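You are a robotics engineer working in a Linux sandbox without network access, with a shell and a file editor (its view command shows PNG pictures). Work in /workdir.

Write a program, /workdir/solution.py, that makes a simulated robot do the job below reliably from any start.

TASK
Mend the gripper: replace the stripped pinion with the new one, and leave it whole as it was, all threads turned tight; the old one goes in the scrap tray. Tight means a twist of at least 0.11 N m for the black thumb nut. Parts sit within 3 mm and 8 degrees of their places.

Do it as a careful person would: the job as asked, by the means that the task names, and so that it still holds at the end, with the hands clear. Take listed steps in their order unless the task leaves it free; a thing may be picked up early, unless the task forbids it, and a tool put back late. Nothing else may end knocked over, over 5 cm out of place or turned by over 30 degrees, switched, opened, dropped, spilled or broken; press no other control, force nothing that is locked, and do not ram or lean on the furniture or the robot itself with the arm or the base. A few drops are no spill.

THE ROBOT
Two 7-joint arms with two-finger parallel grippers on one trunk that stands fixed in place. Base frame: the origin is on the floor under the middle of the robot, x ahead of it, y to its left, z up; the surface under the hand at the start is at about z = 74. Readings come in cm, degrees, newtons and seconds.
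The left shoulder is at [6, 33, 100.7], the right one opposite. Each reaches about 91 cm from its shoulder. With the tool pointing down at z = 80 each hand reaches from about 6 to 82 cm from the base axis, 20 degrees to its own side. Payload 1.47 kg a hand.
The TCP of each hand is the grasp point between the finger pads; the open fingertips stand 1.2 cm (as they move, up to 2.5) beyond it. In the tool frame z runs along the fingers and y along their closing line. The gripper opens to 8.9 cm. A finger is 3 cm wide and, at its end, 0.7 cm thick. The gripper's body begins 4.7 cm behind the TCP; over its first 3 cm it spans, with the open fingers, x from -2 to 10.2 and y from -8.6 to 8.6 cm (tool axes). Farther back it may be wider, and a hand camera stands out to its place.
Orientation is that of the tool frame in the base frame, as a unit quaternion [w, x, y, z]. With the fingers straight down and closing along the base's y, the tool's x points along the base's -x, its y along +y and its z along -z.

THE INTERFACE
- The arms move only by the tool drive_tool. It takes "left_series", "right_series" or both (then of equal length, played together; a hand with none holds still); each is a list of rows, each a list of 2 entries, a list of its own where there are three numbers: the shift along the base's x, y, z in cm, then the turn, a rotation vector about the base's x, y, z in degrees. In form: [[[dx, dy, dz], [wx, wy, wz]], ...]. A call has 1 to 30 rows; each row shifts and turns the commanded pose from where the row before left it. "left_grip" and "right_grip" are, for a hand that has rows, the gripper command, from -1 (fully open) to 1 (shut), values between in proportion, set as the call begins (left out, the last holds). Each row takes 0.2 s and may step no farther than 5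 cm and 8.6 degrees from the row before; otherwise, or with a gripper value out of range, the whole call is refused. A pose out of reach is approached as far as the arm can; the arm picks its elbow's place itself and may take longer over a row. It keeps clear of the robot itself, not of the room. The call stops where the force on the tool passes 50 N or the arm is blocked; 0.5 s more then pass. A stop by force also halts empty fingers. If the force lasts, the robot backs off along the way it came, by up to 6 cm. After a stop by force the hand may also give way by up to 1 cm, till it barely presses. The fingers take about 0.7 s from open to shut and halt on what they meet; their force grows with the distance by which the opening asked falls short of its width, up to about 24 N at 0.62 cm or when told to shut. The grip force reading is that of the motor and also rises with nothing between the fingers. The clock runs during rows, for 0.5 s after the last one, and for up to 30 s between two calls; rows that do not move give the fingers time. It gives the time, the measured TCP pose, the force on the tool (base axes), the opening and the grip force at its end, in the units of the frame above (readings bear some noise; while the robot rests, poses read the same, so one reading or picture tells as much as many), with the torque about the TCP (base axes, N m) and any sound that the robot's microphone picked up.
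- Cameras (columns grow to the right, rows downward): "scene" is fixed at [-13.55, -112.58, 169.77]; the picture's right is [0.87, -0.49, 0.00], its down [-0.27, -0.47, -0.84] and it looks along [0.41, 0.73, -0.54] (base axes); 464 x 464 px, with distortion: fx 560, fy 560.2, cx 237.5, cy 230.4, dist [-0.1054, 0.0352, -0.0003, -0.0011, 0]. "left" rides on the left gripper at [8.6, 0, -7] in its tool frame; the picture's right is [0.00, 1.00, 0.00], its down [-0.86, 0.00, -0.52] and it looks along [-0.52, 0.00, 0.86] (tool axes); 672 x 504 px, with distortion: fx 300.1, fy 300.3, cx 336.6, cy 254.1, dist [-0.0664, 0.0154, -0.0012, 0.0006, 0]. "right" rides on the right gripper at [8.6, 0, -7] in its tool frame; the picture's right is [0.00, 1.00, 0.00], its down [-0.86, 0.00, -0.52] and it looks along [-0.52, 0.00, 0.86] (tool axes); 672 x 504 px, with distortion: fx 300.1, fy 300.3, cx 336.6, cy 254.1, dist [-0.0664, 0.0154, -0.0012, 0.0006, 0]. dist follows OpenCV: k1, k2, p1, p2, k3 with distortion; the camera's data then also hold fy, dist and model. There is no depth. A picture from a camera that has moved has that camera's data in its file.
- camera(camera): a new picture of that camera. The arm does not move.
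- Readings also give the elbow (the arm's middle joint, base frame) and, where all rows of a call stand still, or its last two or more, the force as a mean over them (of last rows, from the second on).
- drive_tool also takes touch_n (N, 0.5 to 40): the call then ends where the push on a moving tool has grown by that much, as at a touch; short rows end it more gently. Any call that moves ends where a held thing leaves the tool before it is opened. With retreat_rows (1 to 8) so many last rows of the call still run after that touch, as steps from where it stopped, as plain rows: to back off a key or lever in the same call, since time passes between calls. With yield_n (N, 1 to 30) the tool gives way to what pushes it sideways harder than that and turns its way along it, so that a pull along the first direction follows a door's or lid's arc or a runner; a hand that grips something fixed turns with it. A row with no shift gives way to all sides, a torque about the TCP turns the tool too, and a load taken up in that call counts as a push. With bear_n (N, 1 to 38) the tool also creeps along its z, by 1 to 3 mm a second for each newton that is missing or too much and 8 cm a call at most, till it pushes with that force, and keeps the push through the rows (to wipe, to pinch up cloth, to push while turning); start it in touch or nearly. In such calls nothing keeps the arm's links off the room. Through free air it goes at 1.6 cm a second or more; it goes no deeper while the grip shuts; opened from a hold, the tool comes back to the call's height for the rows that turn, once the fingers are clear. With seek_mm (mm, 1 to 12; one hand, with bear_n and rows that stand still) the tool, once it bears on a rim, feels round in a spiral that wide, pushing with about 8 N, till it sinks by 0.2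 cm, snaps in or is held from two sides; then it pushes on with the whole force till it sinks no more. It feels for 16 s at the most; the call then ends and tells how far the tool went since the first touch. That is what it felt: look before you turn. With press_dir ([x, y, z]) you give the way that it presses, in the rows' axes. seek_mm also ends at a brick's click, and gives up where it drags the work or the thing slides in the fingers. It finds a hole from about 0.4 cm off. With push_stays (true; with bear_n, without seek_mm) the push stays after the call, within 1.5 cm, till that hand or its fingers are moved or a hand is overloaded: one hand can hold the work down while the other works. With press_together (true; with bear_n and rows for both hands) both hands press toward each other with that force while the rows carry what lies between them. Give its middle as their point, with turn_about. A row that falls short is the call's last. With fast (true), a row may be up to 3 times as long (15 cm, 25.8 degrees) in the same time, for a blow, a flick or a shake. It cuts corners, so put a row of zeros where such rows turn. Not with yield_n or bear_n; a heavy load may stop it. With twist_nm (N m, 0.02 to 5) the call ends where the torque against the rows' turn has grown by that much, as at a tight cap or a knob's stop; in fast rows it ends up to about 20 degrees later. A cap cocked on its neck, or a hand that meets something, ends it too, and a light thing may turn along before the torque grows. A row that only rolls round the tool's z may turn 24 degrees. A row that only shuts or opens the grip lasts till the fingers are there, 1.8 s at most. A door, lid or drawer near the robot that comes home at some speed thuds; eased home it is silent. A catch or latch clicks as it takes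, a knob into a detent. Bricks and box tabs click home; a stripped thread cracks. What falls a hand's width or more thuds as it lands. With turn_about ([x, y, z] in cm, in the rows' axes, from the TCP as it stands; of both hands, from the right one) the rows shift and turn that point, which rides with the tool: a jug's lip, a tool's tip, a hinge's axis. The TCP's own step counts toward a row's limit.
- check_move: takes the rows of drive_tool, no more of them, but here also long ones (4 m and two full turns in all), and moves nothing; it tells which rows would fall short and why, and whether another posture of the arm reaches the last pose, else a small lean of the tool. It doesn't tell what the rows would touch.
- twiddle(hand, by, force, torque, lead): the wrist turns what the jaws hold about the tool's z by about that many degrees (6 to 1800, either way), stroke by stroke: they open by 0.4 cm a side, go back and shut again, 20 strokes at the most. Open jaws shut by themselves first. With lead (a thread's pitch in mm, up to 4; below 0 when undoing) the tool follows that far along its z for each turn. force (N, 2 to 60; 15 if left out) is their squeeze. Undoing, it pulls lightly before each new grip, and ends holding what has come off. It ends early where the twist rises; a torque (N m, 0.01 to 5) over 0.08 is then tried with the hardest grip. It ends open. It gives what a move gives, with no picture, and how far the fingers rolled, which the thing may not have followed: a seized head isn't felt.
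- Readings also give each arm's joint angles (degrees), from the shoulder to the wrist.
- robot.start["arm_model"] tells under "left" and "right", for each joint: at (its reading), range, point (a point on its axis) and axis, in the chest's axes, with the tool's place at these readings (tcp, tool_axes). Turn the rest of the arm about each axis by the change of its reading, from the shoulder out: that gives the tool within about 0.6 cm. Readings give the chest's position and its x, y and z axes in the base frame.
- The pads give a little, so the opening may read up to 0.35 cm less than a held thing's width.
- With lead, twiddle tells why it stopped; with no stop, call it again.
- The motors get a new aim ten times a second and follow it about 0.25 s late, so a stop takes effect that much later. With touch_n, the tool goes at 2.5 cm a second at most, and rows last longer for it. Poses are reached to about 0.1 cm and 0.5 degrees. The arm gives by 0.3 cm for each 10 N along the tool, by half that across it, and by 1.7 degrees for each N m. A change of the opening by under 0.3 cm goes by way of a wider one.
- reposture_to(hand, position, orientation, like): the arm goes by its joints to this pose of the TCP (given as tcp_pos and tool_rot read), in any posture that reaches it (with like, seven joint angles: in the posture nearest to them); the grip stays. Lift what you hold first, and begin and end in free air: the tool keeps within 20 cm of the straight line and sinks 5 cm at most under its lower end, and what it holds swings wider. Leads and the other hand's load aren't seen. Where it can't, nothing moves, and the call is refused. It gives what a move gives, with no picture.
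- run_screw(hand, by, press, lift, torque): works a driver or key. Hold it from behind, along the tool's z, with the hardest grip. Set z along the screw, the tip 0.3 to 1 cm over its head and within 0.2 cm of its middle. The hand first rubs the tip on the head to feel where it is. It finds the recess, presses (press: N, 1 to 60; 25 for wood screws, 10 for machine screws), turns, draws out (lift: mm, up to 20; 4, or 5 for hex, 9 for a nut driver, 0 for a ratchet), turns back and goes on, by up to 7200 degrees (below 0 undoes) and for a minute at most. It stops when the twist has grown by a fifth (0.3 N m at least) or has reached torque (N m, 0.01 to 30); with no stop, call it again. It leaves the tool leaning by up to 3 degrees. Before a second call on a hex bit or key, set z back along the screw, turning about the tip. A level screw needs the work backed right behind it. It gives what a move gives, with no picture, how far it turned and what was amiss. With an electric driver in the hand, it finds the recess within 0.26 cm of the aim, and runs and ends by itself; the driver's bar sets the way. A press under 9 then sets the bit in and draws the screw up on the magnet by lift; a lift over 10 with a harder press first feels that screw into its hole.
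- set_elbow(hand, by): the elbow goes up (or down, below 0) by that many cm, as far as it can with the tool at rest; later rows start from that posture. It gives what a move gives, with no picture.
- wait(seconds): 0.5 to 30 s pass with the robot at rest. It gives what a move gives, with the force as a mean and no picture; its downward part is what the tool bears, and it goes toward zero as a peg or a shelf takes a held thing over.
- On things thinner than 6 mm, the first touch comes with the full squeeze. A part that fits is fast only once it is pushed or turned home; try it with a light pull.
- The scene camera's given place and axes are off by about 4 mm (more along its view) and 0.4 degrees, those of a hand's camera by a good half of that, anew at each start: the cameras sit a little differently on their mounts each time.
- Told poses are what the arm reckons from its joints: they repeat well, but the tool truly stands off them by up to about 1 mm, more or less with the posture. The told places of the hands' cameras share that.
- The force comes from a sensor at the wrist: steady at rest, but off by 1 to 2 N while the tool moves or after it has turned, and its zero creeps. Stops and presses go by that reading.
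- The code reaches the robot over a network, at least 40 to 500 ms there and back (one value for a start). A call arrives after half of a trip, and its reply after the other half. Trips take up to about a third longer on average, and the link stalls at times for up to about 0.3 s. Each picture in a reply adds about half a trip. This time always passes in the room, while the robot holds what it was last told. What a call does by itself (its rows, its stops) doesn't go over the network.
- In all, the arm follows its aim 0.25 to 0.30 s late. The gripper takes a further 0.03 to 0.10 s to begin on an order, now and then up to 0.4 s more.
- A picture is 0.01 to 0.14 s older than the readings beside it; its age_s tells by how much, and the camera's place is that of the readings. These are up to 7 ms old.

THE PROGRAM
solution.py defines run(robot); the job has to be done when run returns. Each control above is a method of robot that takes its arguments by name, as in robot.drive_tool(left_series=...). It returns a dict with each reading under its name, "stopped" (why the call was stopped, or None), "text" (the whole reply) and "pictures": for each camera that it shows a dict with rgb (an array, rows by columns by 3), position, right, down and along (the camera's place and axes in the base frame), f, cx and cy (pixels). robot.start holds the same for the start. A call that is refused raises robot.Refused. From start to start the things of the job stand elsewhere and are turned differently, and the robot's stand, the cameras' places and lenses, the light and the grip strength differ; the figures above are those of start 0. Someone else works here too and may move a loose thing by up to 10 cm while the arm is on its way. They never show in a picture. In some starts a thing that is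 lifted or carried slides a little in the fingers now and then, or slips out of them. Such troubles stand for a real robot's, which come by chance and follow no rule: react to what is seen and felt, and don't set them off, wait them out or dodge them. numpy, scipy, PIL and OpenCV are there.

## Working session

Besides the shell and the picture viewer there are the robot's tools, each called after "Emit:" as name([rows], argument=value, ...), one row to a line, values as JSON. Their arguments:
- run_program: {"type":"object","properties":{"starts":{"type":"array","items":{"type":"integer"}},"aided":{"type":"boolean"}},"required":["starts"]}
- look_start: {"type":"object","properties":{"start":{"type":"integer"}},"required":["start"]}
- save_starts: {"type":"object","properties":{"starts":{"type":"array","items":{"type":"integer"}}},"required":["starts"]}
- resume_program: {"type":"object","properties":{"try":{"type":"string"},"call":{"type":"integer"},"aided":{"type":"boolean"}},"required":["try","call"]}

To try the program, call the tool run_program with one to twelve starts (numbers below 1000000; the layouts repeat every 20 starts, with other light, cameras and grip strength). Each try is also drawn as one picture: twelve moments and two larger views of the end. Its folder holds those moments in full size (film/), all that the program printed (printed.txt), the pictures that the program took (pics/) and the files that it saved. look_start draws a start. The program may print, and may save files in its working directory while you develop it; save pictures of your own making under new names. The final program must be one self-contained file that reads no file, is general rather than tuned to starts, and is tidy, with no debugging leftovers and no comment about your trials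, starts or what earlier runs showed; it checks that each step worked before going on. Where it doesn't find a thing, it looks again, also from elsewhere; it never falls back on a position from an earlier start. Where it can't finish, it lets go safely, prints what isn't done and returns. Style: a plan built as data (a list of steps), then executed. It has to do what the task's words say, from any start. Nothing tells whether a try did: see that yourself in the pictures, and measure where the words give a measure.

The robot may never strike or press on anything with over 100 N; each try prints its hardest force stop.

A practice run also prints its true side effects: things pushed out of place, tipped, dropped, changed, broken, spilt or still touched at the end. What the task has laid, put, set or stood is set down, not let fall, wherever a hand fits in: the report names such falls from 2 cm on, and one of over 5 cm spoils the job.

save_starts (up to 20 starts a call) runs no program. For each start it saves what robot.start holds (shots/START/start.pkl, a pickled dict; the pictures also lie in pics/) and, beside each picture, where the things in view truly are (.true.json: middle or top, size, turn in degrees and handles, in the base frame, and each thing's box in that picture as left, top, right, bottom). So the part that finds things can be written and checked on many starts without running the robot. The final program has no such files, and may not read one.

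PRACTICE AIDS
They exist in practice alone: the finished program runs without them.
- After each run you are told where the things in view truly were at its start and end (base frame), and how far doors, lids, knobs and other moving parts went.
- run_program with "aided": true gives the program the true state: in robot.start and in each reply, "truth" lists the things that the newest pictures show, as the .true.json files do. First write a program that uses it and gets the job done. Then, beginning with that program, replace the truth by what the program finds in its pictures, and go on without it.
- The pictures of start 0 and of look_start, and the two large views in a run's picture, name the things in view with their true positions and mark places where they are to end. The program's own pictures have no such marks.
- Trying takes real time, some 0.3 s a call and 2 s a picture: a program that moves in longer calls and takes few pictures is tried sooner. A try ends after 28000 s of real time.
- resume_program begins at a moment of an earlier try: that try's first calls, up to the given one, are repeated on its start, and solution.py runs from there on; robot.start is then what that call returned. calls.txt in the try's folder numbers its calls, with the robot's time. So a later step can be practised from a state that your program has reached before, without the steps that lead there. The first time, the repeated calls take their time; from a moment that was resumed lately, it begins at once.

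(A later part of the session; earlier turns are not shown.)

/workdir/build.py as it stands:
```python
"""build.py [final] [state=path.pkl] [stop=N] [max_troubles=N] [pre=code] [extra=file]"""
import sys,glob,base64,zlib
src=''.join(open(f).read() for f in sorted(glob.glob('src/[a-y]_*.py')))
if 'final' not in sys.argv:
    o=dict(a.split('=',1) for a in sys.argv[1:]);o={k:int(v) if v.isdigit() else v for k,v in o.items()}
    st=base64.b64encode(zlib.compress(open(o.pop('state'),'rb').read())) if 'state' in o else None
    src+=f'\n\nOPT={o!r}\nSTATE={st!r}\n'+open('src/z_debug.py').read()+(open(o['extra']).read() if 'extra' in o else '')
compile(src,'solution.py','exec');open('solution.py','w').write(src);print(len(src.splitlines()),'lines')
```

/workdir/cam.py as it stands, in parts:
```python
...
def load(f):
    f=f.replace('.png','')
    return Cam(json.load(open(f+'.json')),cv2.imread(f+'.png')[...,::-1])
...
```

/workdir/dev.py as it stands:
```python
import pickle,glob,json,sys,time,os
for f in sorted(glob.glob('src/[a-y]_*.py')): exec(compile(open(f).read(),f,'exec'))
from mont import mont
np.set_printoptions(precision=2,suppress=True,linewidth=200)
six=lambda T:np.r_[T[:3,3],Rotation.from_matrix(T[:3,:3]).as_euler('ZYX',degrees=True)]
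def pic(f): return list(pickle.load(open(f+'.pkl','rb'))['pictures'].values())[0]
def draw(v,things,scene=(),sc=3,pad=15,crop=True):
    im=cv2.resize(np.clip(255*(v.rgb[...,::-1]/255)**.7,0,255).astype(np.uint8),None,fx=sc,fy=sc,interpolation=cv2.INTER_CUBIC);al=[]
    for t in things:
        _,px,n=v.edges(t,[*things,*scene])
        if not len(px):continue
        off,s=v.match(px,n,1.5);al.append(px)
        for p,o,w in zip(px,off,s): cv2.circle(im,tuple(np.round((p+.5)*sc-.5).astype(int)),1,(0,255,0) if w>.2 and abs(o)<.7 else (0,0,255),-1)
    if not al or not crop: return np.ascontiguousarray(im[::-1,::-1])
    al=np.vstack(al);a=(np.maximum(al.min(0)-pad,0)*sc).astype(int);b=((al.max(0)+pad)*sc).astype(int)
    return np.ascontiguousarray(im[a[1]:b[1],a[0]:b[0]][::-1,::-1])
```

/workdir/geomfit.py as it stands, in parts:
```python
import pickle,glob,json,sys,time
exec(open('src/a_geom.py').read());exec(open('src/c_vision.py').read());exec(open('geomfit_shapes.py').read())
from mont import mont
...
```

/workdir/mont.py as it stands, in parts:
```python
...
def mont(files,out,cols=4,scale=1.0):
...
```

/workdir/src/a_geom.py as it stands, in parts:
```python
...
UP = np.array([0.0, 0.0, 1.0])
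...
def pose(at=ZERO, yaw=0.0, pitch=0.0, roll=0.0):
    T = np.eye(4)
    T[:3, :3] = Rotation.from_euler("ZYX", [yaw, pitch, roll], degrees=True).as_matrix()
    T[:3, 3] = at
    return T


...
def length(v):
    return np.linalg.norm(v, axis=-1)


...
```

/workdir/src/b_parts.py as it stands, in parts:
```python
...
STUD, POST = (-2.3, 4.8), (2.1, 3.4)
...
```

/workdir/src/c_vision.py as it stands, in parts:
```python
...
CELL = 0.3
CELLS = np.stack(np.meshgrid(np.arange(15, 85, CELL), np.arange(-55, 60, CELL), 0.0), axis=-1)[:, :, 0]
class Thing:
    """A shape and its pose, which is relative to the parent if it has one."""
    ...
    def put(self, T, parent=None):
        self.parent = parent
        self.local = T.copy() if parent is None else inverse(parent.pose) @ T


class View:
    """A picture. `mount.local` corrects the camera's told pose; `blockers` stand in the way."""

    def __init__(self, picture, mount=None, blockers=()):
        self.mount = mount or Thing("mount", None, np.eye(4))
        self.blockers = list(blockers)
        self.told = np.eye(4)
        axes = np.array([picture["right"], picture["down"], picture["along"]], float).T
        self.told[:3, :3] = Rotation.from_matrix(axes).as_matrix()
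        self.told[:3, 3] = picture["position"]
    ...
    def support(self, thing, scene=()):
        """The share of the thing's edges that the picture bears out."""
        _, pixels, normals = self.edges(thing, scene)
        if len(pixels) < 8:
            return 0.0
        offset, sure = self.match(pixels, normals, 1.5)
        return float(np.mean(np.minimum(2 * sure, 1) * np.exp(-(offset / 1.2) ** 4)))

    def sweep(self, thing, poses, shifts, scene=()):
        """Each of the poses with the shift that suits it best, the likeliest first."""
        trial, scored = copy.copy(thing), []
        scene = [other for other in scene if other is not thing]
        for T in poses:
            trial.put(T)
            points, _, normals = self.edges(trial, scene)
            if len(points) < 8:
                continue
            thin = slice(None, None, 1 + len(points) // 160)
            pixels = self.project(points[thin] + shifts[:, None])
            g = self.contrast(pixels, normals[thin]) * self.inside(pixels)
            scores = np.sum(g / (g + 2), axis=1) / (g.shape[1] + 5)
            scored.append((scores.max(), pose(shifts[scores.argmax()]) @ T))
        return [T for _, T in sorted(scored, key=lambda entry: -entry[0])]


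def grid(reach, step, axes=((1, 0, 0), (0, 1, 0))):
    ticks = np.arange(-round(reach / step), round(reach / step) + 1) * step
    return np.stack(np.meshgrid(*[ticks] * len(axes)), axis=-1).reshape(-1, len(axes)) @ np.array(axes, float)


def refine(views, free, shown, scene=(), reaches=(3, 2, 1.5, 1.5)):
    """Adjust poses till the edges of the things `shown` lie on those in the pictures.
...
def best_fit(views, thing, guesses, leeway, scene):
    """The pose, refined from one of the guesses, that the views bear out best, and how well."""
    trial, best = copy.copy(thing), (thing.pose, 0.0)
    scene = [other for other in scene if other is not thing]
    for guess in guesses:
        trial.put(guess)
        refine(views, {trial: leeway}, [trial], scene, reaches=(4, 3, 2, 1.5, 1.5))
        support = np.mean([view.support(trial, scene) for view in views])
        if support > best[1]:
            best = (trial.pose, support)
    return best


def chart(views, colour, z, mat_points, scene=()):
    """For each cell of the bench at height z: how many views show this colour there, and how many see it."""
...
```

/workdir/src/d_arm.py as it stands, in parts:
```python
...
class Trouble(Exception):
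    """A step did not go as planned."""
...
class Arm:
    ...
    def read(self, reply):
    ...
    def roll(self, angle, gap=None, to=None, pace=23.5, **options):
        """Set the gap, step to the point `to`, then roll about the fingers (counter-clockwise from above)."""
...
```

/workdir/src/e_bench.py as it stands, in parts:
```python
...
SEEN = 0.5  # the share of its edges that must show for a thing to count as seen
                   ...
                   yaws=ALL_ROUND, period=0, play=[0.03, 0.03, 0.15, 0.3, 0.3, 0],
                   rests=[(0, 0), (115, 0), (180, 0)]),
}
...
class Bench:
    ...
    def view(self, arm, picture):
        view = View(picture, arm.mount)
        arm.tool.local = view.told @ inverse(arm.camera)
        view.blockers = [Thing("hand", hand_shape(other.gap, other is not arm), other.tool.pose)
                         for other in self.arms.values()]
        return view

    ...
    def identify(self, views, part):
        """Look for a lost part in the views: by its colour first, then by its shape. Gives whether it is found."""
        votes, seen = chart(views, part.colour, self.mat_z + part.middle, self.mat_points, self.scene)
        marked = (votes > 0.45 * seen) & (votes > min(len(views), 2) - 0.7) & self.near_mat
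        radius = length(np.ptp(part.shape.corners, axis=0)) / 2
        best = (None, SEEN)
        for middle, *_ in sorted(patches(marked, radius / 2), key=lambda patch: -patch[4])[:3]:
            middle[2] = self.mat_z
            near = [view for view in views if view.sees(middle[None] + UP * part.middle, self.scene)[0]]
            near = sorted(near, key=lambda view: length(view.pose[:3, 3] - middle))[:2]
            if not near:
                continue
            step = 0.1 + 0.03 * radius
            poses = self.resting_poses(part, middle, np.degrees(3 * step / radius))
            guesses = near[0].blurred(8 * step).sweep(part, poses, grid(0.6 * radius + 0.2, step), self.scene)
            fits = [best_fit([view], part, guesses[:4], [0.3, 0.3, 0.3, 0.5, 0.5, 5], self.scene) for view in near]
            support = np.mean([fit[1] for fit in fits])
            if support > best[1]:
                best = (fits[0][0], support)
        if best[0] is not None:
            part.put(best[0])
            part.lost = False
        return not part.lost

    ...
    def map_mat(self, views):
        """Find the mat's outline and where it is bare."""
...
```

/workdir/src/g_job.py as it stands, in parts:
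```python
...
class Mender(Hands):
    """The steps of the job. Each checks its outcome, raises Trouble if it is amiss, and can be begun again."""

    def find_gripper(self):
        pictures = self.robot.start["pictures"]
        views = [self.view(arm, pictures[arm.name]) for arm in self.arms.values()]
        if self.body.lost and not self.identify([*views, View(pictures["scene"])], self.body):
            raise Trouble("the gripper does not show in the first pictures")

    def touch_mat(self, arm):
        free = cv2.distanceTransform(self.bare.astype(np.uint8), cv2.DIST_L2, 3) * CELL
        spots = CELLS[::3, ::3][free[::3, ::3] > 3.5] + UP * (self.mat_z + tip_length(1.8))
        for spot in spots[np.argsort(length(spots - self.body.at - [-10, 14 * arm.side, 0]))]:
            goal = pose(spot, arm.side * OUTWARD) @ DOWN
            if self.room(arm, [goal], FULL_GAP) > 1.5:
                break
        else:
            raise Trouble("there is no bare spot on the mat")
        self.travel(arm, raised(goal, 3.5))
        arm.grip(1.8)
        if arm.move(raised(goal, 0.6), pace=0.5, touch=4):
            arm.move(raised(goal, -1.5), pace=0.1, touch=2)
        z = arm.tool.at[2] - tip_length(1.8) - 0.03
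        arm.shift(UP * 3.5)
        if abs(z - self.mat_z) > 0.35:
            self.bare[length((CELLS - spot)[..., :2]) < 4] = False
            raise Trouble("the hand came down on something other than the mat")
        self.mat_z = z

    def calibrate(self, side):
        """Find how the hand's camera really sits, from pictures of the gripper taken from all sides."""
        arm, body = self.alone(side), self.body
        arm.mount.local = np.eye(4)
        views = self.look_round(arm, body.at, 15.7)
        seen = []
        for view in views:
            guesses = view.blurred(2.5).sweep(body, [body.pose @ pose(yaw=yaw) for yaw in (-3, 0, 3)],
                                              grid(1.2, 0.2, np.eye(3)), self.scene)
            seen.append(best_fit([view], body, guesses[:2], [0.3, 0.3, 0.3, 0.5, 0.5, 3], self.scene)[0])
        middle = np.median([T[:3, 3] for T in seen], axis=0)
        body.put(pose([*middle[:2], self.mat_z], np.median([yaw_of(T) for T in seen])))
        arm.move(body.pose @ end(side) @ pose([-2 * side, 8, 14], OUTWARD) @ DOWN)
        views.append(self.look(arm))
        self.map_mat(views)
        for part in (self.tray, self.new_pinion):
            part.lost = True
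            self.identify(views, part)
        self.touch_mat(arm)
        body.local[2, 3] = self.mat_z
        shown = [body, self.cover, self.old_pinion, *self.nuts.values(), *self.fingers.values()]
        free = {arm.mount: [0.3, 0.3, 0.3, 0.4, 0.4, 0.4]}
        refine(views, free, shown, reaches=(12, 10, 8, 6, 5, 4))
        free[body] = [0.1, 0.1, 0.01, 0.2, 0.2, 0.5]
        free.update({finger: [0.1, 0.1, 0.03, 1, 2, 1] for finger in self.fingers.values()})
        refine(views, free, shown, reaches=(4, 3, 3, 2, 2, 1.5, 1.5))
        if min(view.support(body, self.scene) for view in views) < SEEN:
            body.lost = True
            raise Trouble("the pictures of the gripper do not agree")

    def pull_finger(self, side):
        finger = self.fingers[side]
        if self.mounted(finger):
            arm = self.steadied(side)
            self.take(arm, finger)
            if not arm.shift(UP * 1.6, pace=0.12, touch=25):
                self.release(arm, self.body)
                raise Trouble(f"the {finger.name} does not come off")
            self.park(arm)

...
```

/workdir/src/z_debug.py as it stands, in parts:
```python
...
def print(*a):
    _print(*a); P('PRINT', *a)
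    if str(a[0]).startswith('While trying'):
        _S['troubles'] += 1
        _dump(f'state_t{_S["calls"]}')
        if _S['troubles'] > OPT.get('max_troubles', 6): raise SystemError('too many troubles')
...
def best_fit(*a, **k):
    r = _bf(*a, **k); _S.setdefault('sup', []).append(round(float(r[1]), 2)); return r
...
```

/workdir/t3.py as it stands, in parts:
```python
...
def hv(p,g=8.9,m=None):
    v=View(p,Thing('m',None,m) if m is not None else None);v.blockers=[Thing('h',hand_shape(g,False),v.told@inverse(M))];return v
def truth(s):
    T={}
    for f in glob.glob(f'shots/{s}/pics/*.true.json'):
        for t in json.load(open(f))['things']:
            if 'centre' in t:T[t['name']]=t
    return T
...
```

```bash
cd /workdir && cat mont.py cam.py last.sh; python -c "
import pickle
for s in range(20):
    st=pickle.load(open(f'shots/{s}/start.pkl','rb'))
    print(s,st['left_tcp_pos'],st['left_joint angles'][6],st['right_tcp_pos'],st['right_joint angles'][6],st['chest position'])
print(st['arm_model']['left'])
"; python - <<'E'
import cv2
from mont import mont
mont([cv2.imread(f'/workdir/start0/pics/000_{n}.png') for n in ('scene','left','right')],'/workdir/v/a.png',3,1)
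E
```

```text
import cv2,numpy as np,sys
def mont(files,out,cols=4,scale=1.0):
    ims=[cv2.imread(f) if isinstance(f,str) else f for f in files]
    ims=[cv2.resize(i,None,fx=scale,fy=scale,interpolation=cv2.INTER_AREA if scale<1 else cv2.INTER_CUBIC) for i in ims]
    h=max(i.shape[0] for i in ims);w=max(i.shape[1] for i in ims)
    rows=(len(ims)+cols-1)//cols
    M=np.zeros((rows*h,cols*w,3),np.uint8)
    for k,i in enumerate(ims):
        r,c=divmod(k,cols);M[r*h:r*h+i.shape[0],c*w:c*w+i.shape[1]]=i
    cv2.imwrite(out,M)
import numpy as np, cv2, json, pickle
class Cam:
    def __init__(s,d,rgb=None):
        s.c=np.array(d['position'],float);R=np.array([d['right'],d['down'],d['along']],float)
        u,_,v=np.linalg.svd(R);s.R=u@v
        s.K=np.array([[d['f'],0,d['cx']],[0,d.get('fy',d['f']),d['cy']],[0,0,1.]]);s.dist=np.array(d['dist'],float)
        s.rgb=d.get('rgb',rgb)
    def proj(s,P):
        P=np.asarray(P,float);q=(P-s.c)@s.R.T
        x=q[...,0]/q[...,2];y=q[...,1]/q[...,2];r2=x*x+y*y;k1,k2,p1,p2,k3=s.dist
        g=1+r2*(k1+r2*(k2+r2*k3))
        return np.stack([s.K[0,0]*(x*g+2*p1*x*y+p2*(r2+2*x*x))+s.K[0,2],s.K[1,1]*(y*g+p1*(r2+2*y*y)+2*p2*x*y)+s.K[1,2]],-1)
    def ray(s,uv):
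        n=cv2.undistortPoints(np.array(uv,float).reshape(-1,1,2),s.K,s.dist).reshape(-1,2)
        return np.c_[n,np.ones(len(n))]@s.R
    def hit(s,uv,z):
        r=s.ray(uv);return s.c+r*((z-s.c[2])/r[:,2:3])
    def plane(s,o,ex,ey,hw,hh,ppc,grid=True,gain=1):
        a,b=np.meshgrid((np.arange(int(2*hw*ppc))-hw*ppc)/ppc,(np.arange(int(2*hh*ppc))-hh*ppc)/ppc)
        P=np.array(o,float)+a[...,None]*np.array(ex,float)+b[...,None]*np.array(ey,float)
        m=s.proj(P).astype(np.float32)
        im=cv2.remap(np.ascontiguousarray(s.rgb[...,::-1]),m,None,cv2.INTER_CUBIC)
        if gain!=1: im=(255*(im/255.)**(1/gain)).astype(np.uint8)
        if grid:
            ov=im.copy()
            for k in range(-int(hw),int(hw)+1):
                x=int((k+hw)*ppc);cv2.line(ov,(x,0),(x,im.shape[0]),(0,255,255),1);cv2.putText(im,str(k),(x+2,12),0,.45,(0,255,255));cv2.putText(ov,str(k),(x+2,12),0,.45,(0,255,255))
            for k in range(-int(hh),int(hh)+1):
                y=int((k+hh)*ppc);cv2.line(ov,(0,y),(im.shape[1],y),(0,255,255),1);cv2.putText(im,str(k),(2,y-2),0,.45,(0,255,255));cv2.putText(ov,str(k),(2,y-2),0,.45,(0,255,255))
            im=cv2.addWeighted(im,.7,ov,.3,0)
        return im
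    def top(s,o,hw,hh,ppc,**k): return s.plane(o,[0,-1,0],[-1,0,0],hw,hh,ppc,**k)
def load(f):
    f=f.replace('.png','')
    return Cam(json.load(open(f+'.json')),cv2.imread(f+'.png')[...,::-1])
def lp(f):
    o=pickle.load(open(f+'.pkl','rb'));return Cam(list(o['pictures'].values())[0])
def raw(f): return np.ascontiguousarray(lp(f).rgb[::-1,::-1,::-1])
#!/bin/bash
# usage: last.sh "names" cols scale
d=$(ls -d runs/*|tail -1); echo $d; cat $d/log.txt | grep -v -e ^right_ -e ^left_ -e ^chest; tail -1 $d/calls.txt
[ -n "$1" ] && python3 -c "
from cam import *;from mont import *;import os
d='$d/'
mont([raw(d+n) for n in '$1'.split() if os.path.exists(d+n+'.pkl')],'v/a.png',${2:-3},${3:-.8})"
date
0 [44.07, 30.27, 104.98] -160.1 [38.27, -8.24, 107.82] -140.8 [0.01, 0.0, 100.69]
1 [34.38, 18.76, 111.64] -140.0 [37.63, -10.85, 106.47] -139.4 [-0.0, -0.01, 100.7]
2 [40.71, 22.0, 104.93] -156.2 [37.25, -11.98, 107.77] -138.3 [-0.01, -0.0, 100.72]
3 [45.06, 20.49, 101.68] -147.2 [44.16, -13.75, 106.12] -148.8 [0.01, -0.0, 100.71]
4 [34.04, 19.33, 111.04] -135.5 [38.74, -5.85, 109.27] -140.9 [0.01, 0.01, 100.69]
5 [46.79, 25.85, 101.79] -145.7 [44.22, -13.73, 102.68] -149.1 [0.01, 0.01, 100.71]
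6 [50.62, 34.92, 103.67] 133.3 [37.94, -9.9, 109.2] -141.8 [-0.01, 0.0, 100.69]
7 [47.51, 27.38, 100.87] -153.4 [43.44, -15.99, 104.73] -139.3 [0.01, -0.01, 100.67]
8 [42.04, 19.39, 106.73] -144.2 [44.69, -11.76, 103.74] -150.1 [0.01, 0.01, 100.71]
9 [43.9, 35.98, 104.68] 157.6 [38.1, -9.0, 111.31] -141.2 [0.0, 0.0, 100.7]
10 [44.58, 12.48, 102.32] -150.3 [41.19, -21.06, 107.23] -139.2 [-0.02, -0.01, 100.7]
11 [42.28, 18.99, 108.02] -149.4 [37.61, -11.03, 108.85] -139.8 [0.01, -0.0, 100.69]
12 [38.27, 25.99, 109.73] -133.8 [37.58, -11.22, 108.64] -140.0 [0.01, 0.0, 100.69]
13 [40.76, 22.01, 103.75] -156.1 [37.18, -12.31, 106.97] -138.0 [0.02, -0.0, 100.69]
14 [43.1, 42.62, 109.96] 152.2 [52.36, -3.91, 103.36] -142.0 [-0.01, 0.01, 100.7]
15 [44.31, 13.33, 102.05] -149.4 [42.21, -19.05, 105.14] -138.7 [-0.01, 0.0, 100.69]
16 [44.44, 12.91, 101.57] -149.3 [40.24, -22.89, 109.64] -139.3 [0.01, 0.0, 100.7]
17 [48.8, 7.78, 100.95] -148.6 [37.54, -27.0, 106.66] -139.1 [0.0, 0.01, 100.71]
18 [46.05, 19.92, 100.95] -148.6 [43.05, -17.07, 107.15] -139.6 [0.02, 0.0, 100.7]
19 [37.35, 27.25, 110.24] -132.9 [38.51, -7.23, 111.5] -141.8 [0.01, 0.01, 100.7]
{'at': [82.7, -51.17, -41.71, 120.37, -32.23, 100.54, -132.92], 'range': [[-175.0, 175.0], [-116.0, 118.0], [-175.0, 175.0], [-3.0, 181.0], [-175.0, 175.0], [-95.0, 178.0], [-175.0, 175.0]], 'point': [[6.0, 33.0, 0.0], [6.0, 33.0, 0.0], [3.1, 55.64, 18.37], [6.88, 53.64, 21.43], [32.01, 32.72, 34.22], [32.01, 32.72, 34.22], [37.26, 27.21, 24.54]], 'axis': [[0.0, 0.0, -1.0], [0.9919, 0.1271, 0.0], [0.099, -0.7726, -0.6271], [0.6874, 0.5087, -0.5183], [-0.6708, 0.7183, -0.1847], [0.7299, 0.6835, 0.0069], [-0.0063, -0.0034, 1.0]], 'slides': [False, False, False, False, False, False, False], 'tcp': [37.36, 27.26, 9.56], 'tool_axes': [[-1.0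, -0.0035, -0.0063], [-0.0035, 1.0, 0.0033], [0.0063, 0.0034, -1.0]]}
```

View /workdir/v/a.png

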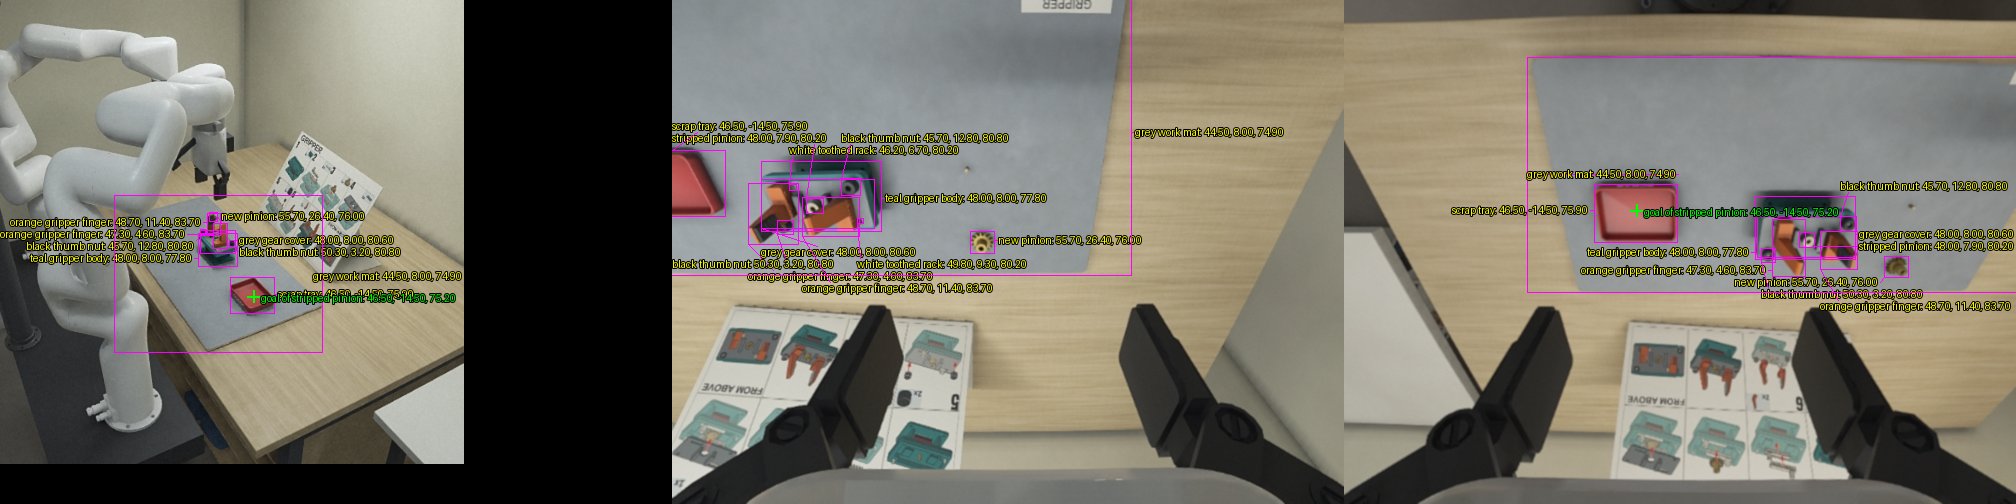

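```bash
cd /workdir && python - <<'E'
import re
p='src/c_vision.py';s=open(p).read()
s=s.replace('''        trial, scored = copy.copy(thing), []
        scene = [other for other in scene if other is not thing]
        for T in poses:''','''        (trial, scene), scored = stand_in(thing, scene), []
        for T in poses:''')
s=s.replace('''    trial, best = copy.copy(thing), (thing.pose, 0.0)
    scene = [other for other in scene if other is not thing]
''','''    (trial, scene), best = stand_in(thing, scene), (thing.pose, 0.0)
''')
s=s.replace('''class View:
''','''def stand_in(thing, scene):
    """A copy of the thing to try poses with, and the rest of the scene, in which its riders follow the copy."""
    trial = copy.copy(thing)
    return trial, [Thing(other.name, other.shape, other.local, trial) if other.parent is thing else other
                   for other in scene if other is not thing]


class View:
''')
open(p,'w').write(s)
E
cat > t4.py <<'E'
from dev import *
import dev
from t3 import truth
class R: pass
_bf=dev.best_fit;L=[]
def bf(*a,**k):
    r=_bf(*a,**k);L.append((six(r[0])[:4]-[*B[:2],74.8,0]).round(1).tolist()+[round(float(r[1]),2)]);return r
dev.best_fit=bf
for s in range(20):
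    r=R();r.start=pickle.load(open(f'shots/{s}/start.pkl','rb'));m=Mender(r);t=time.time();B=truth(s)['teal gripper body']['centre'];L.clear()
    try: m.find_gripper()
    except Trouble as e: print(e)
    print(s,six(m.body.pose)-[*B[:2],74.8,0,0,0],round(time.time()-t,1),L)
E
python t4.py
```

```text
0 [ 0.23  0.11 -0.18  0.62 -0.19  0.39] 2.4 [[0.2, 0.1, -0.2, 0.6, 0.57], [-0.1, 0.1, 0.2, -0.1, 0.46], [26.9, -10.0, 0.3, -85.6, 0.33], [25.4, -9.6, 0.1, -40.2, 0.27], [25.1, -20.3, 0.0, -7.3, 0.42], [25.2, -20.7, 0.2, -4.6, 0.31]]
the gripper does not show in the first pictures
1 [-48.   -3.  -74.8   0.    0.    0. ] 2.3 [[-0.0, -0.5, -0.1, 4.1, 0.35], [0.0, -0.7, 0.3, 6.7, 0.39], [24.3, -13.9, -0.1, 77.0, 0.33], [25.1, -12.5, -0.1, -89.3, 0.32], [26.5, -22.7, -0.0, 8.8, 0.42], [26.6, -22.6, 0.1, 5.7, 0.29]]
the gripper does not show in the first pictures
2 [-43.   -3.  -74.8   0.    0.    0. ] 2.3 [[0.1, 0.2, 0.2, -0.2, 0.47], [0.1, 0.0, 0.0, 0.1, 0.45], [29.3, -8.5, -0.4, -88.3, 0.34], [29.4, -8.5, 0.1, -89.1, 0.35], [30.6, -19.7, -0.1, 13.8, 0.41], [30.4, -19.8, 0.0, 16.2, 0.31]]
the gripper does not show in the first pictures
3 [-48.   -3.  -74.8   0.    0.    0. ] 2.5 [[-0.5, 0.2, -0.1, -0.1, 0.48], [-0.1, 0.4, -0.3, 0.7, 0.45], [19.1, -12.9, 0.0, -3.8, 0.52], [19.7, -12.9, 0.0, -6.5, 0.26], [19.0, -12.9, 0.1, -3.2, 0.53], [19.3, -13.2, 0.1, -2.6, 0.29]]
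4 [-0.16  0.08  0.41  0.1  -0.21  0.2 ] 2.7 [[-2.0, -1.7, 0.2, -1.2, 0.33], [-0.6, -0.8, 0.1, -8.4, 0.36], [28.7, -8.2, -0.0, 89.3, 0.29], [28.6, -7.6, 0.2, 84.5, 0.4], [-0.2, 0.1, 0.4, 0.1, 0.51], [0.3, 0.1, -0.0, 0.4, 0.59]]
5 [-0.04 -0.1   0.2   0.45 -0.37  0.22] 2.5 [[-0.0, -0.1, 0.2, 0.5, 0.55], [-0.2, -0.1, -0.0, -0.2, 0.56], [19.4, 1.7, 0.1, -22.9, 0.34], [21.7, 1.9, 0.0, 81.0, 0.3], [-0.1, 0.6, 0.3, 0.2, 0.43], [-0.4, 0.6, 0.1, -0.1, 0.51]]
6 [-0.06  0.1   0.08 -0.37 -0.15 -0.03] 2.5 [[-0.1, 0.1, 0.1, -0.4, 0.49], [-0.2, 0.0, -0.1, -0.3, 0.55], [27.9, -11.5, 0.1, 50.4, 0.38], [28.0, -11.6, -0.2, 35.6, 0.26], [27.7, -20.4, 0.0, -0.8, 0.48], [27.7, -21.1, -0.0, -4.2, 0.26]]
the gripper does not show in the first pictures
7 [-58.   -3.  -74.8   0.    0.    0. ] 1.8 [[-0.2, 0.9, 0.1, 0.1, 0.47], [-0.4, 0.5, -0.2, -0.5, 0.39], [24.7, -10.4, -0.1, -91.4, 0.32], [24.5, -11.5, -0.3, 72.9, 0.28]]
the gripper does not show in the first pictures
8 [-48.   -8.  -74.8   0.    0.    0. ] 2.7 [[0.1, -0.5, 0.2, 0.2, 0.45], [-0.2, -0.2, 0.3, -0.1, 0.53], [18.7, -7.1, -0.1, 2.9, 0.39], [19.2, -6.3, -0.2, 2.9, 0.31], [0.2, 0.8, -0.3, -0.3, 0.47], [0.2, 0.1, 0.1, -0.3, 0.4]]
the gripper does not show in the first pictures
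9 [-43.  -13.  -74.8   0.    0.    0. ] 2.7 [[-0.3, -0.1, 0.1, 0.2, 0.5], [-0.2, -0.5, 0.0, -0.0, 0.48], [22.8, -12.0, 0.1, -6.3, 0.42], [27.4, -12.2, 0.1, -41.7, 0.24], [24.8, -22.8, -0.1, -14.7, 0.57], [25.5, -22.7, 0.3, -12.4, 0.26]]
the gripper does not show in the first pictures
10 [-53.    2.  -74.8   0.    0.    0. ] 2.6 [[-0.4, 0.4, 0.0, 0.1, 0.4], [0.1, 0.2, -0.2, -0.1, 0.48], [14.8, -9.8, 0.1, 1.7, 0.41], [14.7, -9.9, -0.1, 0.7, 0.4], [20.6, -20.2, 0.2, -4.6, 0.45], [20.8, -21.6, -0.1, 1.6, 0.29]]
11 [-0.12  0.09  0.05  0.25 -0.13 -0.04] 2.8 [[-0.1, 0.1, 0.0, 0.3, 0.44], [-0.2, -0.1, 0.1, 0.2, 0.56], [28.9, -7.6, -0.1, -78.6, 0.32], [27.8, -9.7, 0.0, 76.8, 0.32], [-0.1, 0.1, -0.1, 0.3, 0.44], [-0.1, 0.4, 0.0, 0.3, 0.43]]
the gripper does not show in the first pictures
12 [-48.   -3.  -74.8   0.    0.    0. ] 2.8 [[-0.9, -0.8, -0.1, -14.4, 0.34], [-2.7, -0.7, 0.1, 0.2, 0.26], [24.4, -9.8, -0.1, -93.3, 0.32], [27.7, -11.0, -0.3, 67.3, 0.34], [30.9, -20.2, -0.0, 16.7, 0.39], [30.7, -17.5, -0.3, 9.1, 0.28]]
13 [ 0.11 -0.15 -0.08  0.44 -0.01  0.12] 2.7 [[0.1, -0.2, -0.1, 0.4, 0.56], [-0.2, 0.5, -0.1, -0.0, 0.54], [26.5, -16.1, -0.1, 86.0, 0.36], [28.6, -14.2, -0.0, -81.2, 0.3], [29.2, -25.1, 0.1, 0.9, 0.44], [28.1, -26.0, 0.1, 78.9, 0.2]]
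14 [-0.02  0.13 -0.14  0.09 -0.09  0.46] 2.8 [[-0.0, 0.1, -0.1, 0.1, 0.48], [0.3, 0.1, -0.0, 0.4, 0.52], [31.3, -20.9, -0.1, 0.4, 0.28], [31.4, -20.9, -0.1, -1.1, 0.23], [31.2, -24.4, -0.0, 13.4, 0.42], [31.3, -24.4, 0.3, 6.5, 0.23]]
the gripper does not show in the first pictures
15 [-43.    2.  -74.8   0.    0.    0. ] 2.6 [[25.8, -21.4, -0.1, 4.9, 0.39], [24.8, -20.9, -0.2, 9.1, 0.29], [-0.1, -0.2, -0.2, -0.2, 0.46], [-0.1, -0.2, 0.2, 0.0, 0.4], [25.8, -22.5, -0.0, 10.4, 0.42], [25.8, -22.5, -0.2, 10.4, 0.24]]
the gripper does not show in the first pictures
16 [-58.   -3.  -74.8   0.    0.    0. ] 2.5 [[-3.7, 1.7, -0.4, 0.1, 0.34], [0.9, 0.0, 0.1, 71.4, 0.24], [25.8, -10.4, -0.0, 59.8, 0.35], [21.2, -7.6, -0.2, 59.5, 0.23], [21.7, -20.4, 0.1, -7.3, 0.49], [21.5, -19.4, 0.0, -14.1, 0.32]]
the gripper does not show in the first pictures
17 [-43.    7.  -74.8   0.    0.    0. ] 2.6 [[23.6, -13.1, 0.0, 49.7, 0.32], [25.0, -16.0, 0.2, 34.8, 0.21], [-0.2, -0.8, -0.0, -0.5, 0.35], [0.1, -0.7, 0.0, 0.2, 0.46], [24.1, -23.8, -0.2, -11.3, 0.45], [24.1, -23.8, 0.1, -7.2, 0.25]]
the gripper does not show in the first pictures
18 [-58.   -3.  -74.8   0.    0.    0. ] 2.5 [[0.6, -1.0, -0.3, 0.6, 0.49], [0.1, -1.0, 0.1, 0.1, 0.37], [25.2, -10.5, -0.0, -84.7, 0.31], [25.1, -10.3, 0.0, -77.7, 0.29], [22.6, -20.7, -0.2, -10.0, 0.51], [22.5, -21.0, 0.1, -12.9, 0.33]]
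the gripper does not show in the first pictures
19 [-43.   -8.  -74.8   0.    0.    0. ] 2.6 [[-0.4, -0.7, -0.1, 0.4, 0.46], [-0.1, -1.1, 0.1, -0.0, 0.47], [23.1, -8.0, 0.1, 11.0, 0.44], [29.6, -7.9, 0.0, -76.0, 0.35], [30.3, -18.3, -0.1, 10.6, 0.45], [30.2, -18.0, 0.2, 13.4, 0.36]]
```

```bash
cd /workdir && python - <<'E'
p='src/g_job.py';s=open(p).read()
a=s.index('    def find_gripper(self):');b=s.index('    def touch_mat')
s=s[:a]+'''    def find_gripper(self):
        """Find roughly where the first pictures agree on two orange fingers above a teal body."""
        pictures = self.robot.start["pictures"]
        views = [self.view(arm, pictures[arm.name]) for arm in self.arms.values()] + [View(pictures["scene"])]
        orange, teal = (chart(views, colour, self.mat_z + z, self.mat_points)[0] ** 3
                        for colour, z in (("orange", 7.5), ("teal", 4.5)))
        blades = [np.roll(cv2.blur(orange, (7, 7)), round(side * POST[1] / CELL), axis=0) for side in (1, -1)]
        score = blades[0] * blades[1] * cv2.blur(teal, (round(12 / CELL), round(16 / CELL)))
        if score.max() < 0.1:
            raise Trouble("the gripper does not show in the first pictures")
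        self.body.put(pose(CELLS.reshape(-1, 3)[score.argmax()] + UP * self.mat_z))

'''+s[b:]
open(p,'w').write(s)
E
sed -i 's/^        if score.max() < 0.1:/        self._sc=score\n&/' src/g_job.py
cat > t4.py <<'E'
from dev import *
import dev
from t3 import truth
class R: pass
for s in range(20):
    r=R();r.start=pickle.load(open(f'shots/{s}/start.pkl','rb'));m=Mender(r);t=time.time();B=truth(s)['teal gripper body']['centre']
    try: m.find_gripper()
    except Trouble as e: print(e)
    print(s,six(m.body.pose)-[*B[:2],74.8,0,0,0],round(time.time()-t,1),m._sc.max().round(1),m._sc[length((CELLS-B)[...,:2])>9].max().round(1))
E
python t4.py; sed -i '/self._sc=score/d' src/g_job.py
```

```text
0 [ 0. -0.  0.  0.  0.  0.] 0.7 1799.0 10.8
1 [-0.3  0.5  0.   0.   0.   0. ] 0.7 1143.9 4.0
2 [-0.1 -0.7  0.   0.   0.   0. ] 0.7 1346.2 27.6
3 [ 0.  -0.7  0.   0.   0.   0. ] 0.6 1244.8 4.5
4 [-0.1 -0.   0.   0.   0.   0. ] 0.8 1771.5 293.5
5 [-0.1 -0.   0.   0.   0.   0. ] 0.6 1903.4 8.9
6 [0.3 0.3 0.  0.  0.  0. ] 0.6 1560.7 166.8
7 [ 0.2 -0.4  0.   0.   0.   0. ] 0.6 2077.1 60.2
8 [-0.3 -0.   0.   0.   0.   0. ] 0.6 1281.1 52.1
9 [-0.1  0.1  0.   0.   0.   0. ] 0.6 1580.6 60.6
10 [-0.2  0.1  0.   0.   0.   0. ] 0.6 994.6 6.6
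11 [-0.4 -0.4  0.   0.   0.   0. ] 0.7 1250.6 11.6
12 [0.3 0.5 0.  0.  0.  0. ] 0.6 1456.6 2.2
13 [-0.2 -0.   0.   0.   0.   0. ] 0.5 1452.6 22.4
14 [ 0.2 -0.2  0.   0.   0.   0. ] 0.5 1398.4 4.3
15 [-0.1 -0.5  0.   0.   0.   0. ] 0.5 1361.9 34.1
16 [0.2 0.2 0.  0.  0.  0. ] 0.5 1434.4 24.4
17 [-0.1 -0.   0.   0.   0.   0. ] 0.5 685.9 51.4
18 [ 0.2 -0.1  0.   0.   0.   0. ] 0.5 1848.0 6.7
19 [-0.1  0.6  0.   0.   0.   0. ] 0.6 604.4 2.5
```

```bash
cd /workdir && python - <<'E'
p='src/g_job.py';s=open(p).read()
s=s.replace('score.max() < 0.1','score.max() < 30').replace('''[score.argmax()] + UP * self.mat_z))
''','''[score.argmax()] + UP * self.mat_z))
        self.body.lost = False
''')
open(p,'w').write(s)
p='src/e_bench.py';s=open(p).read()
s=s.replace('''        best = (None, SEEN)
''','''        best, scene = (None, SEEN), self.scene + [other for other in self.parts if other.parent is part]
''').replace('''grid(0.6 * radius + 0.2, step), self.scene)
            fits = [best_fit([view], part, guesses[:4], [0.3, 0.3, 0.3, 0.5, 0.5, 5], self.scene) for view in near]''','''grid(0.6 * radius + 0.2, step), scene)
            fits = [best_fit([view], part, guesses[:4], [0.3, 0.3, 0.3, 0.5, 0.5, 5], scene) for view in near]''')
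open(p,'w').write(s)
E
cat > t5.py <<'E'
from dev import *
import dev
from t3 import truth,hv
class R: pass
_bf=dev.best_fit;L=[]
def bf(*a,**k):
    r=_bf(*a,**k);L.append((six(r[0])[:4]-[*B[:2],74.8,0]).round(1).tolist()+[round(float(r[1]),2)]);return r
dev.best_fit=bf
for s in (1,5,8,11,16,17):
  for h in ('left','right'):
    r=R();r.start=pickle.load(open(f'shots/{s}/start.pkl','rb'));m=Mender(r)
    V=[hv(pic(f'runs/008_start{s}/{h}{k}')) for k in range(4)]
    for n,p in (('teal gripper body',m.body),('scrap tray',m.tray),('new pinion',m.new_pinion)):
        t=time.time();B=truth(s)[n]['centre'];L.clear()
        print(s,h,n,m.identify(V,p),round(time.time()-t,1),L)
        if p is m.body: m.map_mat(V)
E
python t5.py
```

```text
1 left teal gripper body True 2.5 [[25.4, -12.5, 0.4, 54.9, 0.56], [25.5, -12.9, 0.2, 49.4, 0.47], [-0.3, 0.1, 0.0, 0.6, 0.91], [-0.3, 0.1, -0.5, 0.5, 0.4], [0.5, 0.1, 0.3, -1.4, 0.61], [0.2, 0.2, -0.1, 0.5, 0.72]]
1 left scrap tray True 1.7 [[0.0, -0.4, -0.5, 0.5, 0.86], [-0.0, -0.0, 0.0, 0.7, 0.47]]
1 left new pinion True 1.6 [[-0.4, 0.0, 0.0, -0.5, 0.83], [-0.3, -0.1, 2.3, 179.5, 0.61]]
1 right teal gripper body True 2.0 [[24.7, -13.1, 0.3, 53.3, 0.53], [25.0, -13.5, 0.1, 54.6, 0.42], [-0.2, -0.2, -0.1, -0.2, 0.81], [0.1, -0.1, -0.0, -0.2, 0.98], [0.2, 0.3, 0.2, -2.2, 0.58], [-0.3, 0.1, -0.0, -0.2, 0.96]]
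1 right scrap tray True 1.5 [[-0.6, -0.2, -0.0, 0.1, 0.7], [-0.3, -0.1, -0.1, -0.6, 0.67]]
1 right new pinion True 1.5 [[-0.2, -0.2, 2.4, 179.5, 0.85], [-0.2, -0.4, 2.2, 179.5, 0.43]]
5 left teal gripper body True 2.0 [[19.8, -3.6, -0.1, 6.1, 0.39], [19.9, -3.7, -0.1, 6.3, 0.45], [0.0, -0.2, -0.0, -1.7, 0.57], [0.1, 0.1, 0.5, -0.0, 0.7], [0.3, 0.1, 0.4, 0.0, 0.99], [0.1, 0.4, 0.5, -0.0, 0.96]]
5 left scrap tray True 1.7 [[-0.1, -0.6, -0.3, 0.1, 0.88], [-0.1, -0.7, -0.6, -0.3, 0.79]]
5 left new pinion True 1.5 [[0.1, 0.4, 0.1, -0.5, 0.8], [-0.1, 0.2, -0.1, -0.6, 0.94]]
5 right teal gripper body True 2.1 [[18.7, 1.3, -0.0, 1.0, 0.4], [17.9, 4.4, 0.1, 6.0, 0.4], [-0.1, 0.0, -0.2, -0.1, 0.73], [-0.0, -0.2, -0.2, -0.3, 0.96], [0.3, 0.0, 0.1, -2.2, 0.57], [-0.0, -0.2, -0.2, -0.3, 0.97]]
5 right scrap tray True 1.7 [[-0.3, -0.2, -0.5, -0.2, 0.64], [-0.2, -0.1, -0.2, -0.5, 0.61]]
5 right new pinion True 1.6 [[0.0, 0.1, 2.5, 179.5, 0.92], [-0.2, -0.0, 2.4, 179.5, 0.86]]
8 left teal gripper body True 2.3 [[26.0, -9.6, 0.1, 43.9, 0.34], [19.3, -6.3, -0.2, -3.9, 0.31], [0.0, -0.2, -0.2, -1.9, 0.5], [-0.0, -0.5, 0.2, -0.3, 0.57], [0.3, 0.1, 0.1, -0.1, 0.97], [0.3, -0.1, -1.3, -0.4, 0.64]]
8 left scrap tray True 1.9 [[-0.2, -0.5, -0.4, -0.2, 0.85], [-0.1, -0.4, -0.5, 0.1, 0.72]]
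8 left new pinion True 1.5 [[0.0, 0.3, 2.5, 179.5, 0.94], [0.3, 0.2, -0.1, -0.2, 0.84]]
8 right teal gripper body True 2.3 [[19.2, -7.0, 0.1, -1.6, 0.38], [19.3, -6.7, 0.0, 2.3, 0.33], [0.1, 0.0, 0.2, -0.1, 0.77], [0.1, -0.2, -0.5, -0.2, 0.94], [0.2, 0.3, -0.6, -0.1, 0.87], [0.1, 0.2, -0.5, -0.1, 0.67]]
8 right scrap tray True 1.6 [[-0.4, 0.6, -0.1, -0.0, 0.74], [-0.3, 0.7, 0.0, 3.2, 0.42]]
8 right new pinion True 1.6 [[0.1, -0.3, 2.5, 179.5, 0.91], [-0.2, -0.4, 2.3, 179.5, 0.94]]
11 left teal gripper body True 2.3 [[23.9, -8.7, 0.1, 23.6, 0.31], [23.8, -8.9, -0.1, 19.5, 0.34], [0.6, 0.5, 0.4, -0.2, 0.75], [0.2, 0.2, -0.2, -0.5, 0.94], [-0.0, 0.2, -0.2, -0.1, 0.92], [-0.3, 0.2, -0.1, -0.3, 0.48]]
11 left scrap tray True 1.7 [[-1.8, -0.9, 0.0, 87.2, 0.66], [-0.1, 0.4, -0.7, -3.0, 0.92]]
11 left new pinion True 2.0 [[0.3, -0.1, 2.5, 179.5, 0.96], [1.2, -1.0, 1.6, -54.4, 0.67]]
11 right teal gripper body True 2.1 [[29.0, -8.3, 0.1, 57.9, 0.54], [29.0, -8.1, -0.1, 62.0, 0.36], [-4.8, 3.7, 0.4, -2.3, 0.54], [-5.2, 3.4, -0.1, 0.5, 0.19], [0.3, 0.0, 0.2, 0.1, 0.77], [0.5, -0.0, 0.0, 0.2, 0.53]]
11 right scrap tray True 1.7 [[-0.1, -0.1, -0.4, -0.0, 0.69], [-0.3, -0.2, -0.9, -2.4, 0.91]]
11 right new pinion True 1.9 [[-0.1, -0.2, 2.5, 179.5, 0.94], [-0.0, -0.0, 2.3, 179.5, 0.99]]
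16 left teal gripper body True 2.5 [[24.4, -11.1, 0.0, 44.2, 0.48], [24.6, -10.8, -0.0, 45.3, 0.33], [-0.3, 0.1, 0.2, 0.2, 0.8], [-0.0, 0.2, 0.2, 0.0, 0.91], [0.2, 0.3, -0.1, 0.1, 0.74], [0.1, -0.0, -0.4, -0.0, 0.5]]
16 left scrap tray True 1.9 [[-0.1, -0.3, -0.4, -0.0, 0.83], [-0.3, -0.4, -0.6, 0.0, 0.58]]
16 left new pinion True 1.9 [[0.1, -0.1, 2.4, 179.5, 0.89], [-0.1, -0.1, 2.4, 179.5, 0.98]]
16 right teal gripper body True 2.5 [[23.8, -10.9, 0.1, 43.5, 0.5], [23.9, -11.0, -0.1, 41.9, 0.46], [0.1, -0.1, -0.3, -0.1, 0.79], [-0.0, 0.1, -0.2, -0.1, 0.95], [0.4, 0.7, 0.4, 0.0, 0.75], [0.5, 0.3, -0.0, -0.8, 0.45]]
16 right scrap tray True 1.8 [[-0.5, 0.2, 0.1, -0.1, 0.81], [-0.1, 0.1, -0.1, -0.3, 0.66]]
16 right new pinion True 1.8 [[0.1, 0.2, -0.2, -0.5, 0.79], [0.2, 0.1, -0.2, -0.3, 0.87]]
17 left teal gripper body True 2.5 [[26.3, -15.1, 0.2, 42.1, 0.52], [25.6, -16.1, -0.0, 56.2, 0.47], [-0.1, 0.3, -0.3, -0.3, 0.85], [-0.2, -0.0, -0.7, -0.1, 0.64], [0.7, 0.2, 0.2, -0.2, 0.8], [0.0, 0.1, -0.1, 3.8, 0.41]]
17 left scrap tray True 1.9 [[-0.3, -0.6, -0.1, -0.2, 0.83], [0.0, -0.7, -0.1, -0.2, 0.79]]
17 left new pinion True 1.4 [[-0.4, -0.1, 0.2, -0.3, 0.71], [-0.3, -0.2, 2.3, 179.5, 0.76]]
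17 right teal gripper body True 2.3 [[25.5, -15.1, 0.1, 41.9, 0.45], [23.0, -14.3, -0.1, 59.5, 0.57], [0.2, -0.1, -0.1, -0.1, 0.81], [-0.0, -0.1, -0.1, -0.1, 0.71], [-0.3, -0.0, -0.1, -0.2, 0.98], [-0.0, -0.1, -0.1, -0.1, 0.71]]
17 right scrap tray True 1.7 [[0.2, -0.5, -0.6, -0.2, 0.84], [0.1, 0.3, 0.2, -0.7, 0.73]]
17 right new pinion True 1.6 [[0.2, -0.1, 2.5, 179.5, 0.9], [0.1, 0.0, 2.4, 179.5, 0.79]]
```

```bash
cd /workdir && python - <<'E'
p='src/g_job.py';s=open(p).read()
a=s.index('        self.map_mat(views)\n');b=s.index('    def pull_finger')
s=s[:a]+'''        shown = [body, self.cover, self.old_pinion, *self.nuts.values(), *self.fingers.values()]
        free = {arm.mount: [0.3, 0.3, 0.3, 0.4, 0.4, 0.4]}
        refine(views, free, shown, reaches=(12, 10, 8, 6, 5, 4))
        free[body] = [0.1, 0.1, 0.0, 0.2, 0.2, 0.5]
        free.update({finger: [0.1, 0.1, 0.03, 1, 2, 1] for finger in self.fingers.values()})
        refine(views, free, shown, reaches=(4, 3, 3, 2, 2, 1.5, 1.5))
        if min(view.support(body, self.scene) for view in views) < SEEN:
            body.lost = True
            raise Trouble("the pictures of the gripper do not agree")
        self.map_mat(views)
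        for part in (self.tray, self.new_pinion):
            part.lost = True
            self.identify(views, part)
        self.touch_mat(arm)
        body.local[2, 3] = self.mat_z
        refine(views, free, shown, reaches=(6, 4, 3, 2, 1.5, 1.5))

'''+s[b:]
open(p,'w').write(s)
p='src/e_bench.py';s=open(p).read()
s=s.replace("rests=[(0, 0), (115, 0), (180, 0)]","rests=[(0, 0), (115, 0)]").replace("best = (fits[0][0], support)","best = (max(fits, key=lambda fit: fit[1])[0], support)")
open(p,'w').write(s)
E
python build.py stop=6 max_troubles=1
```

```text
1503 lines
```

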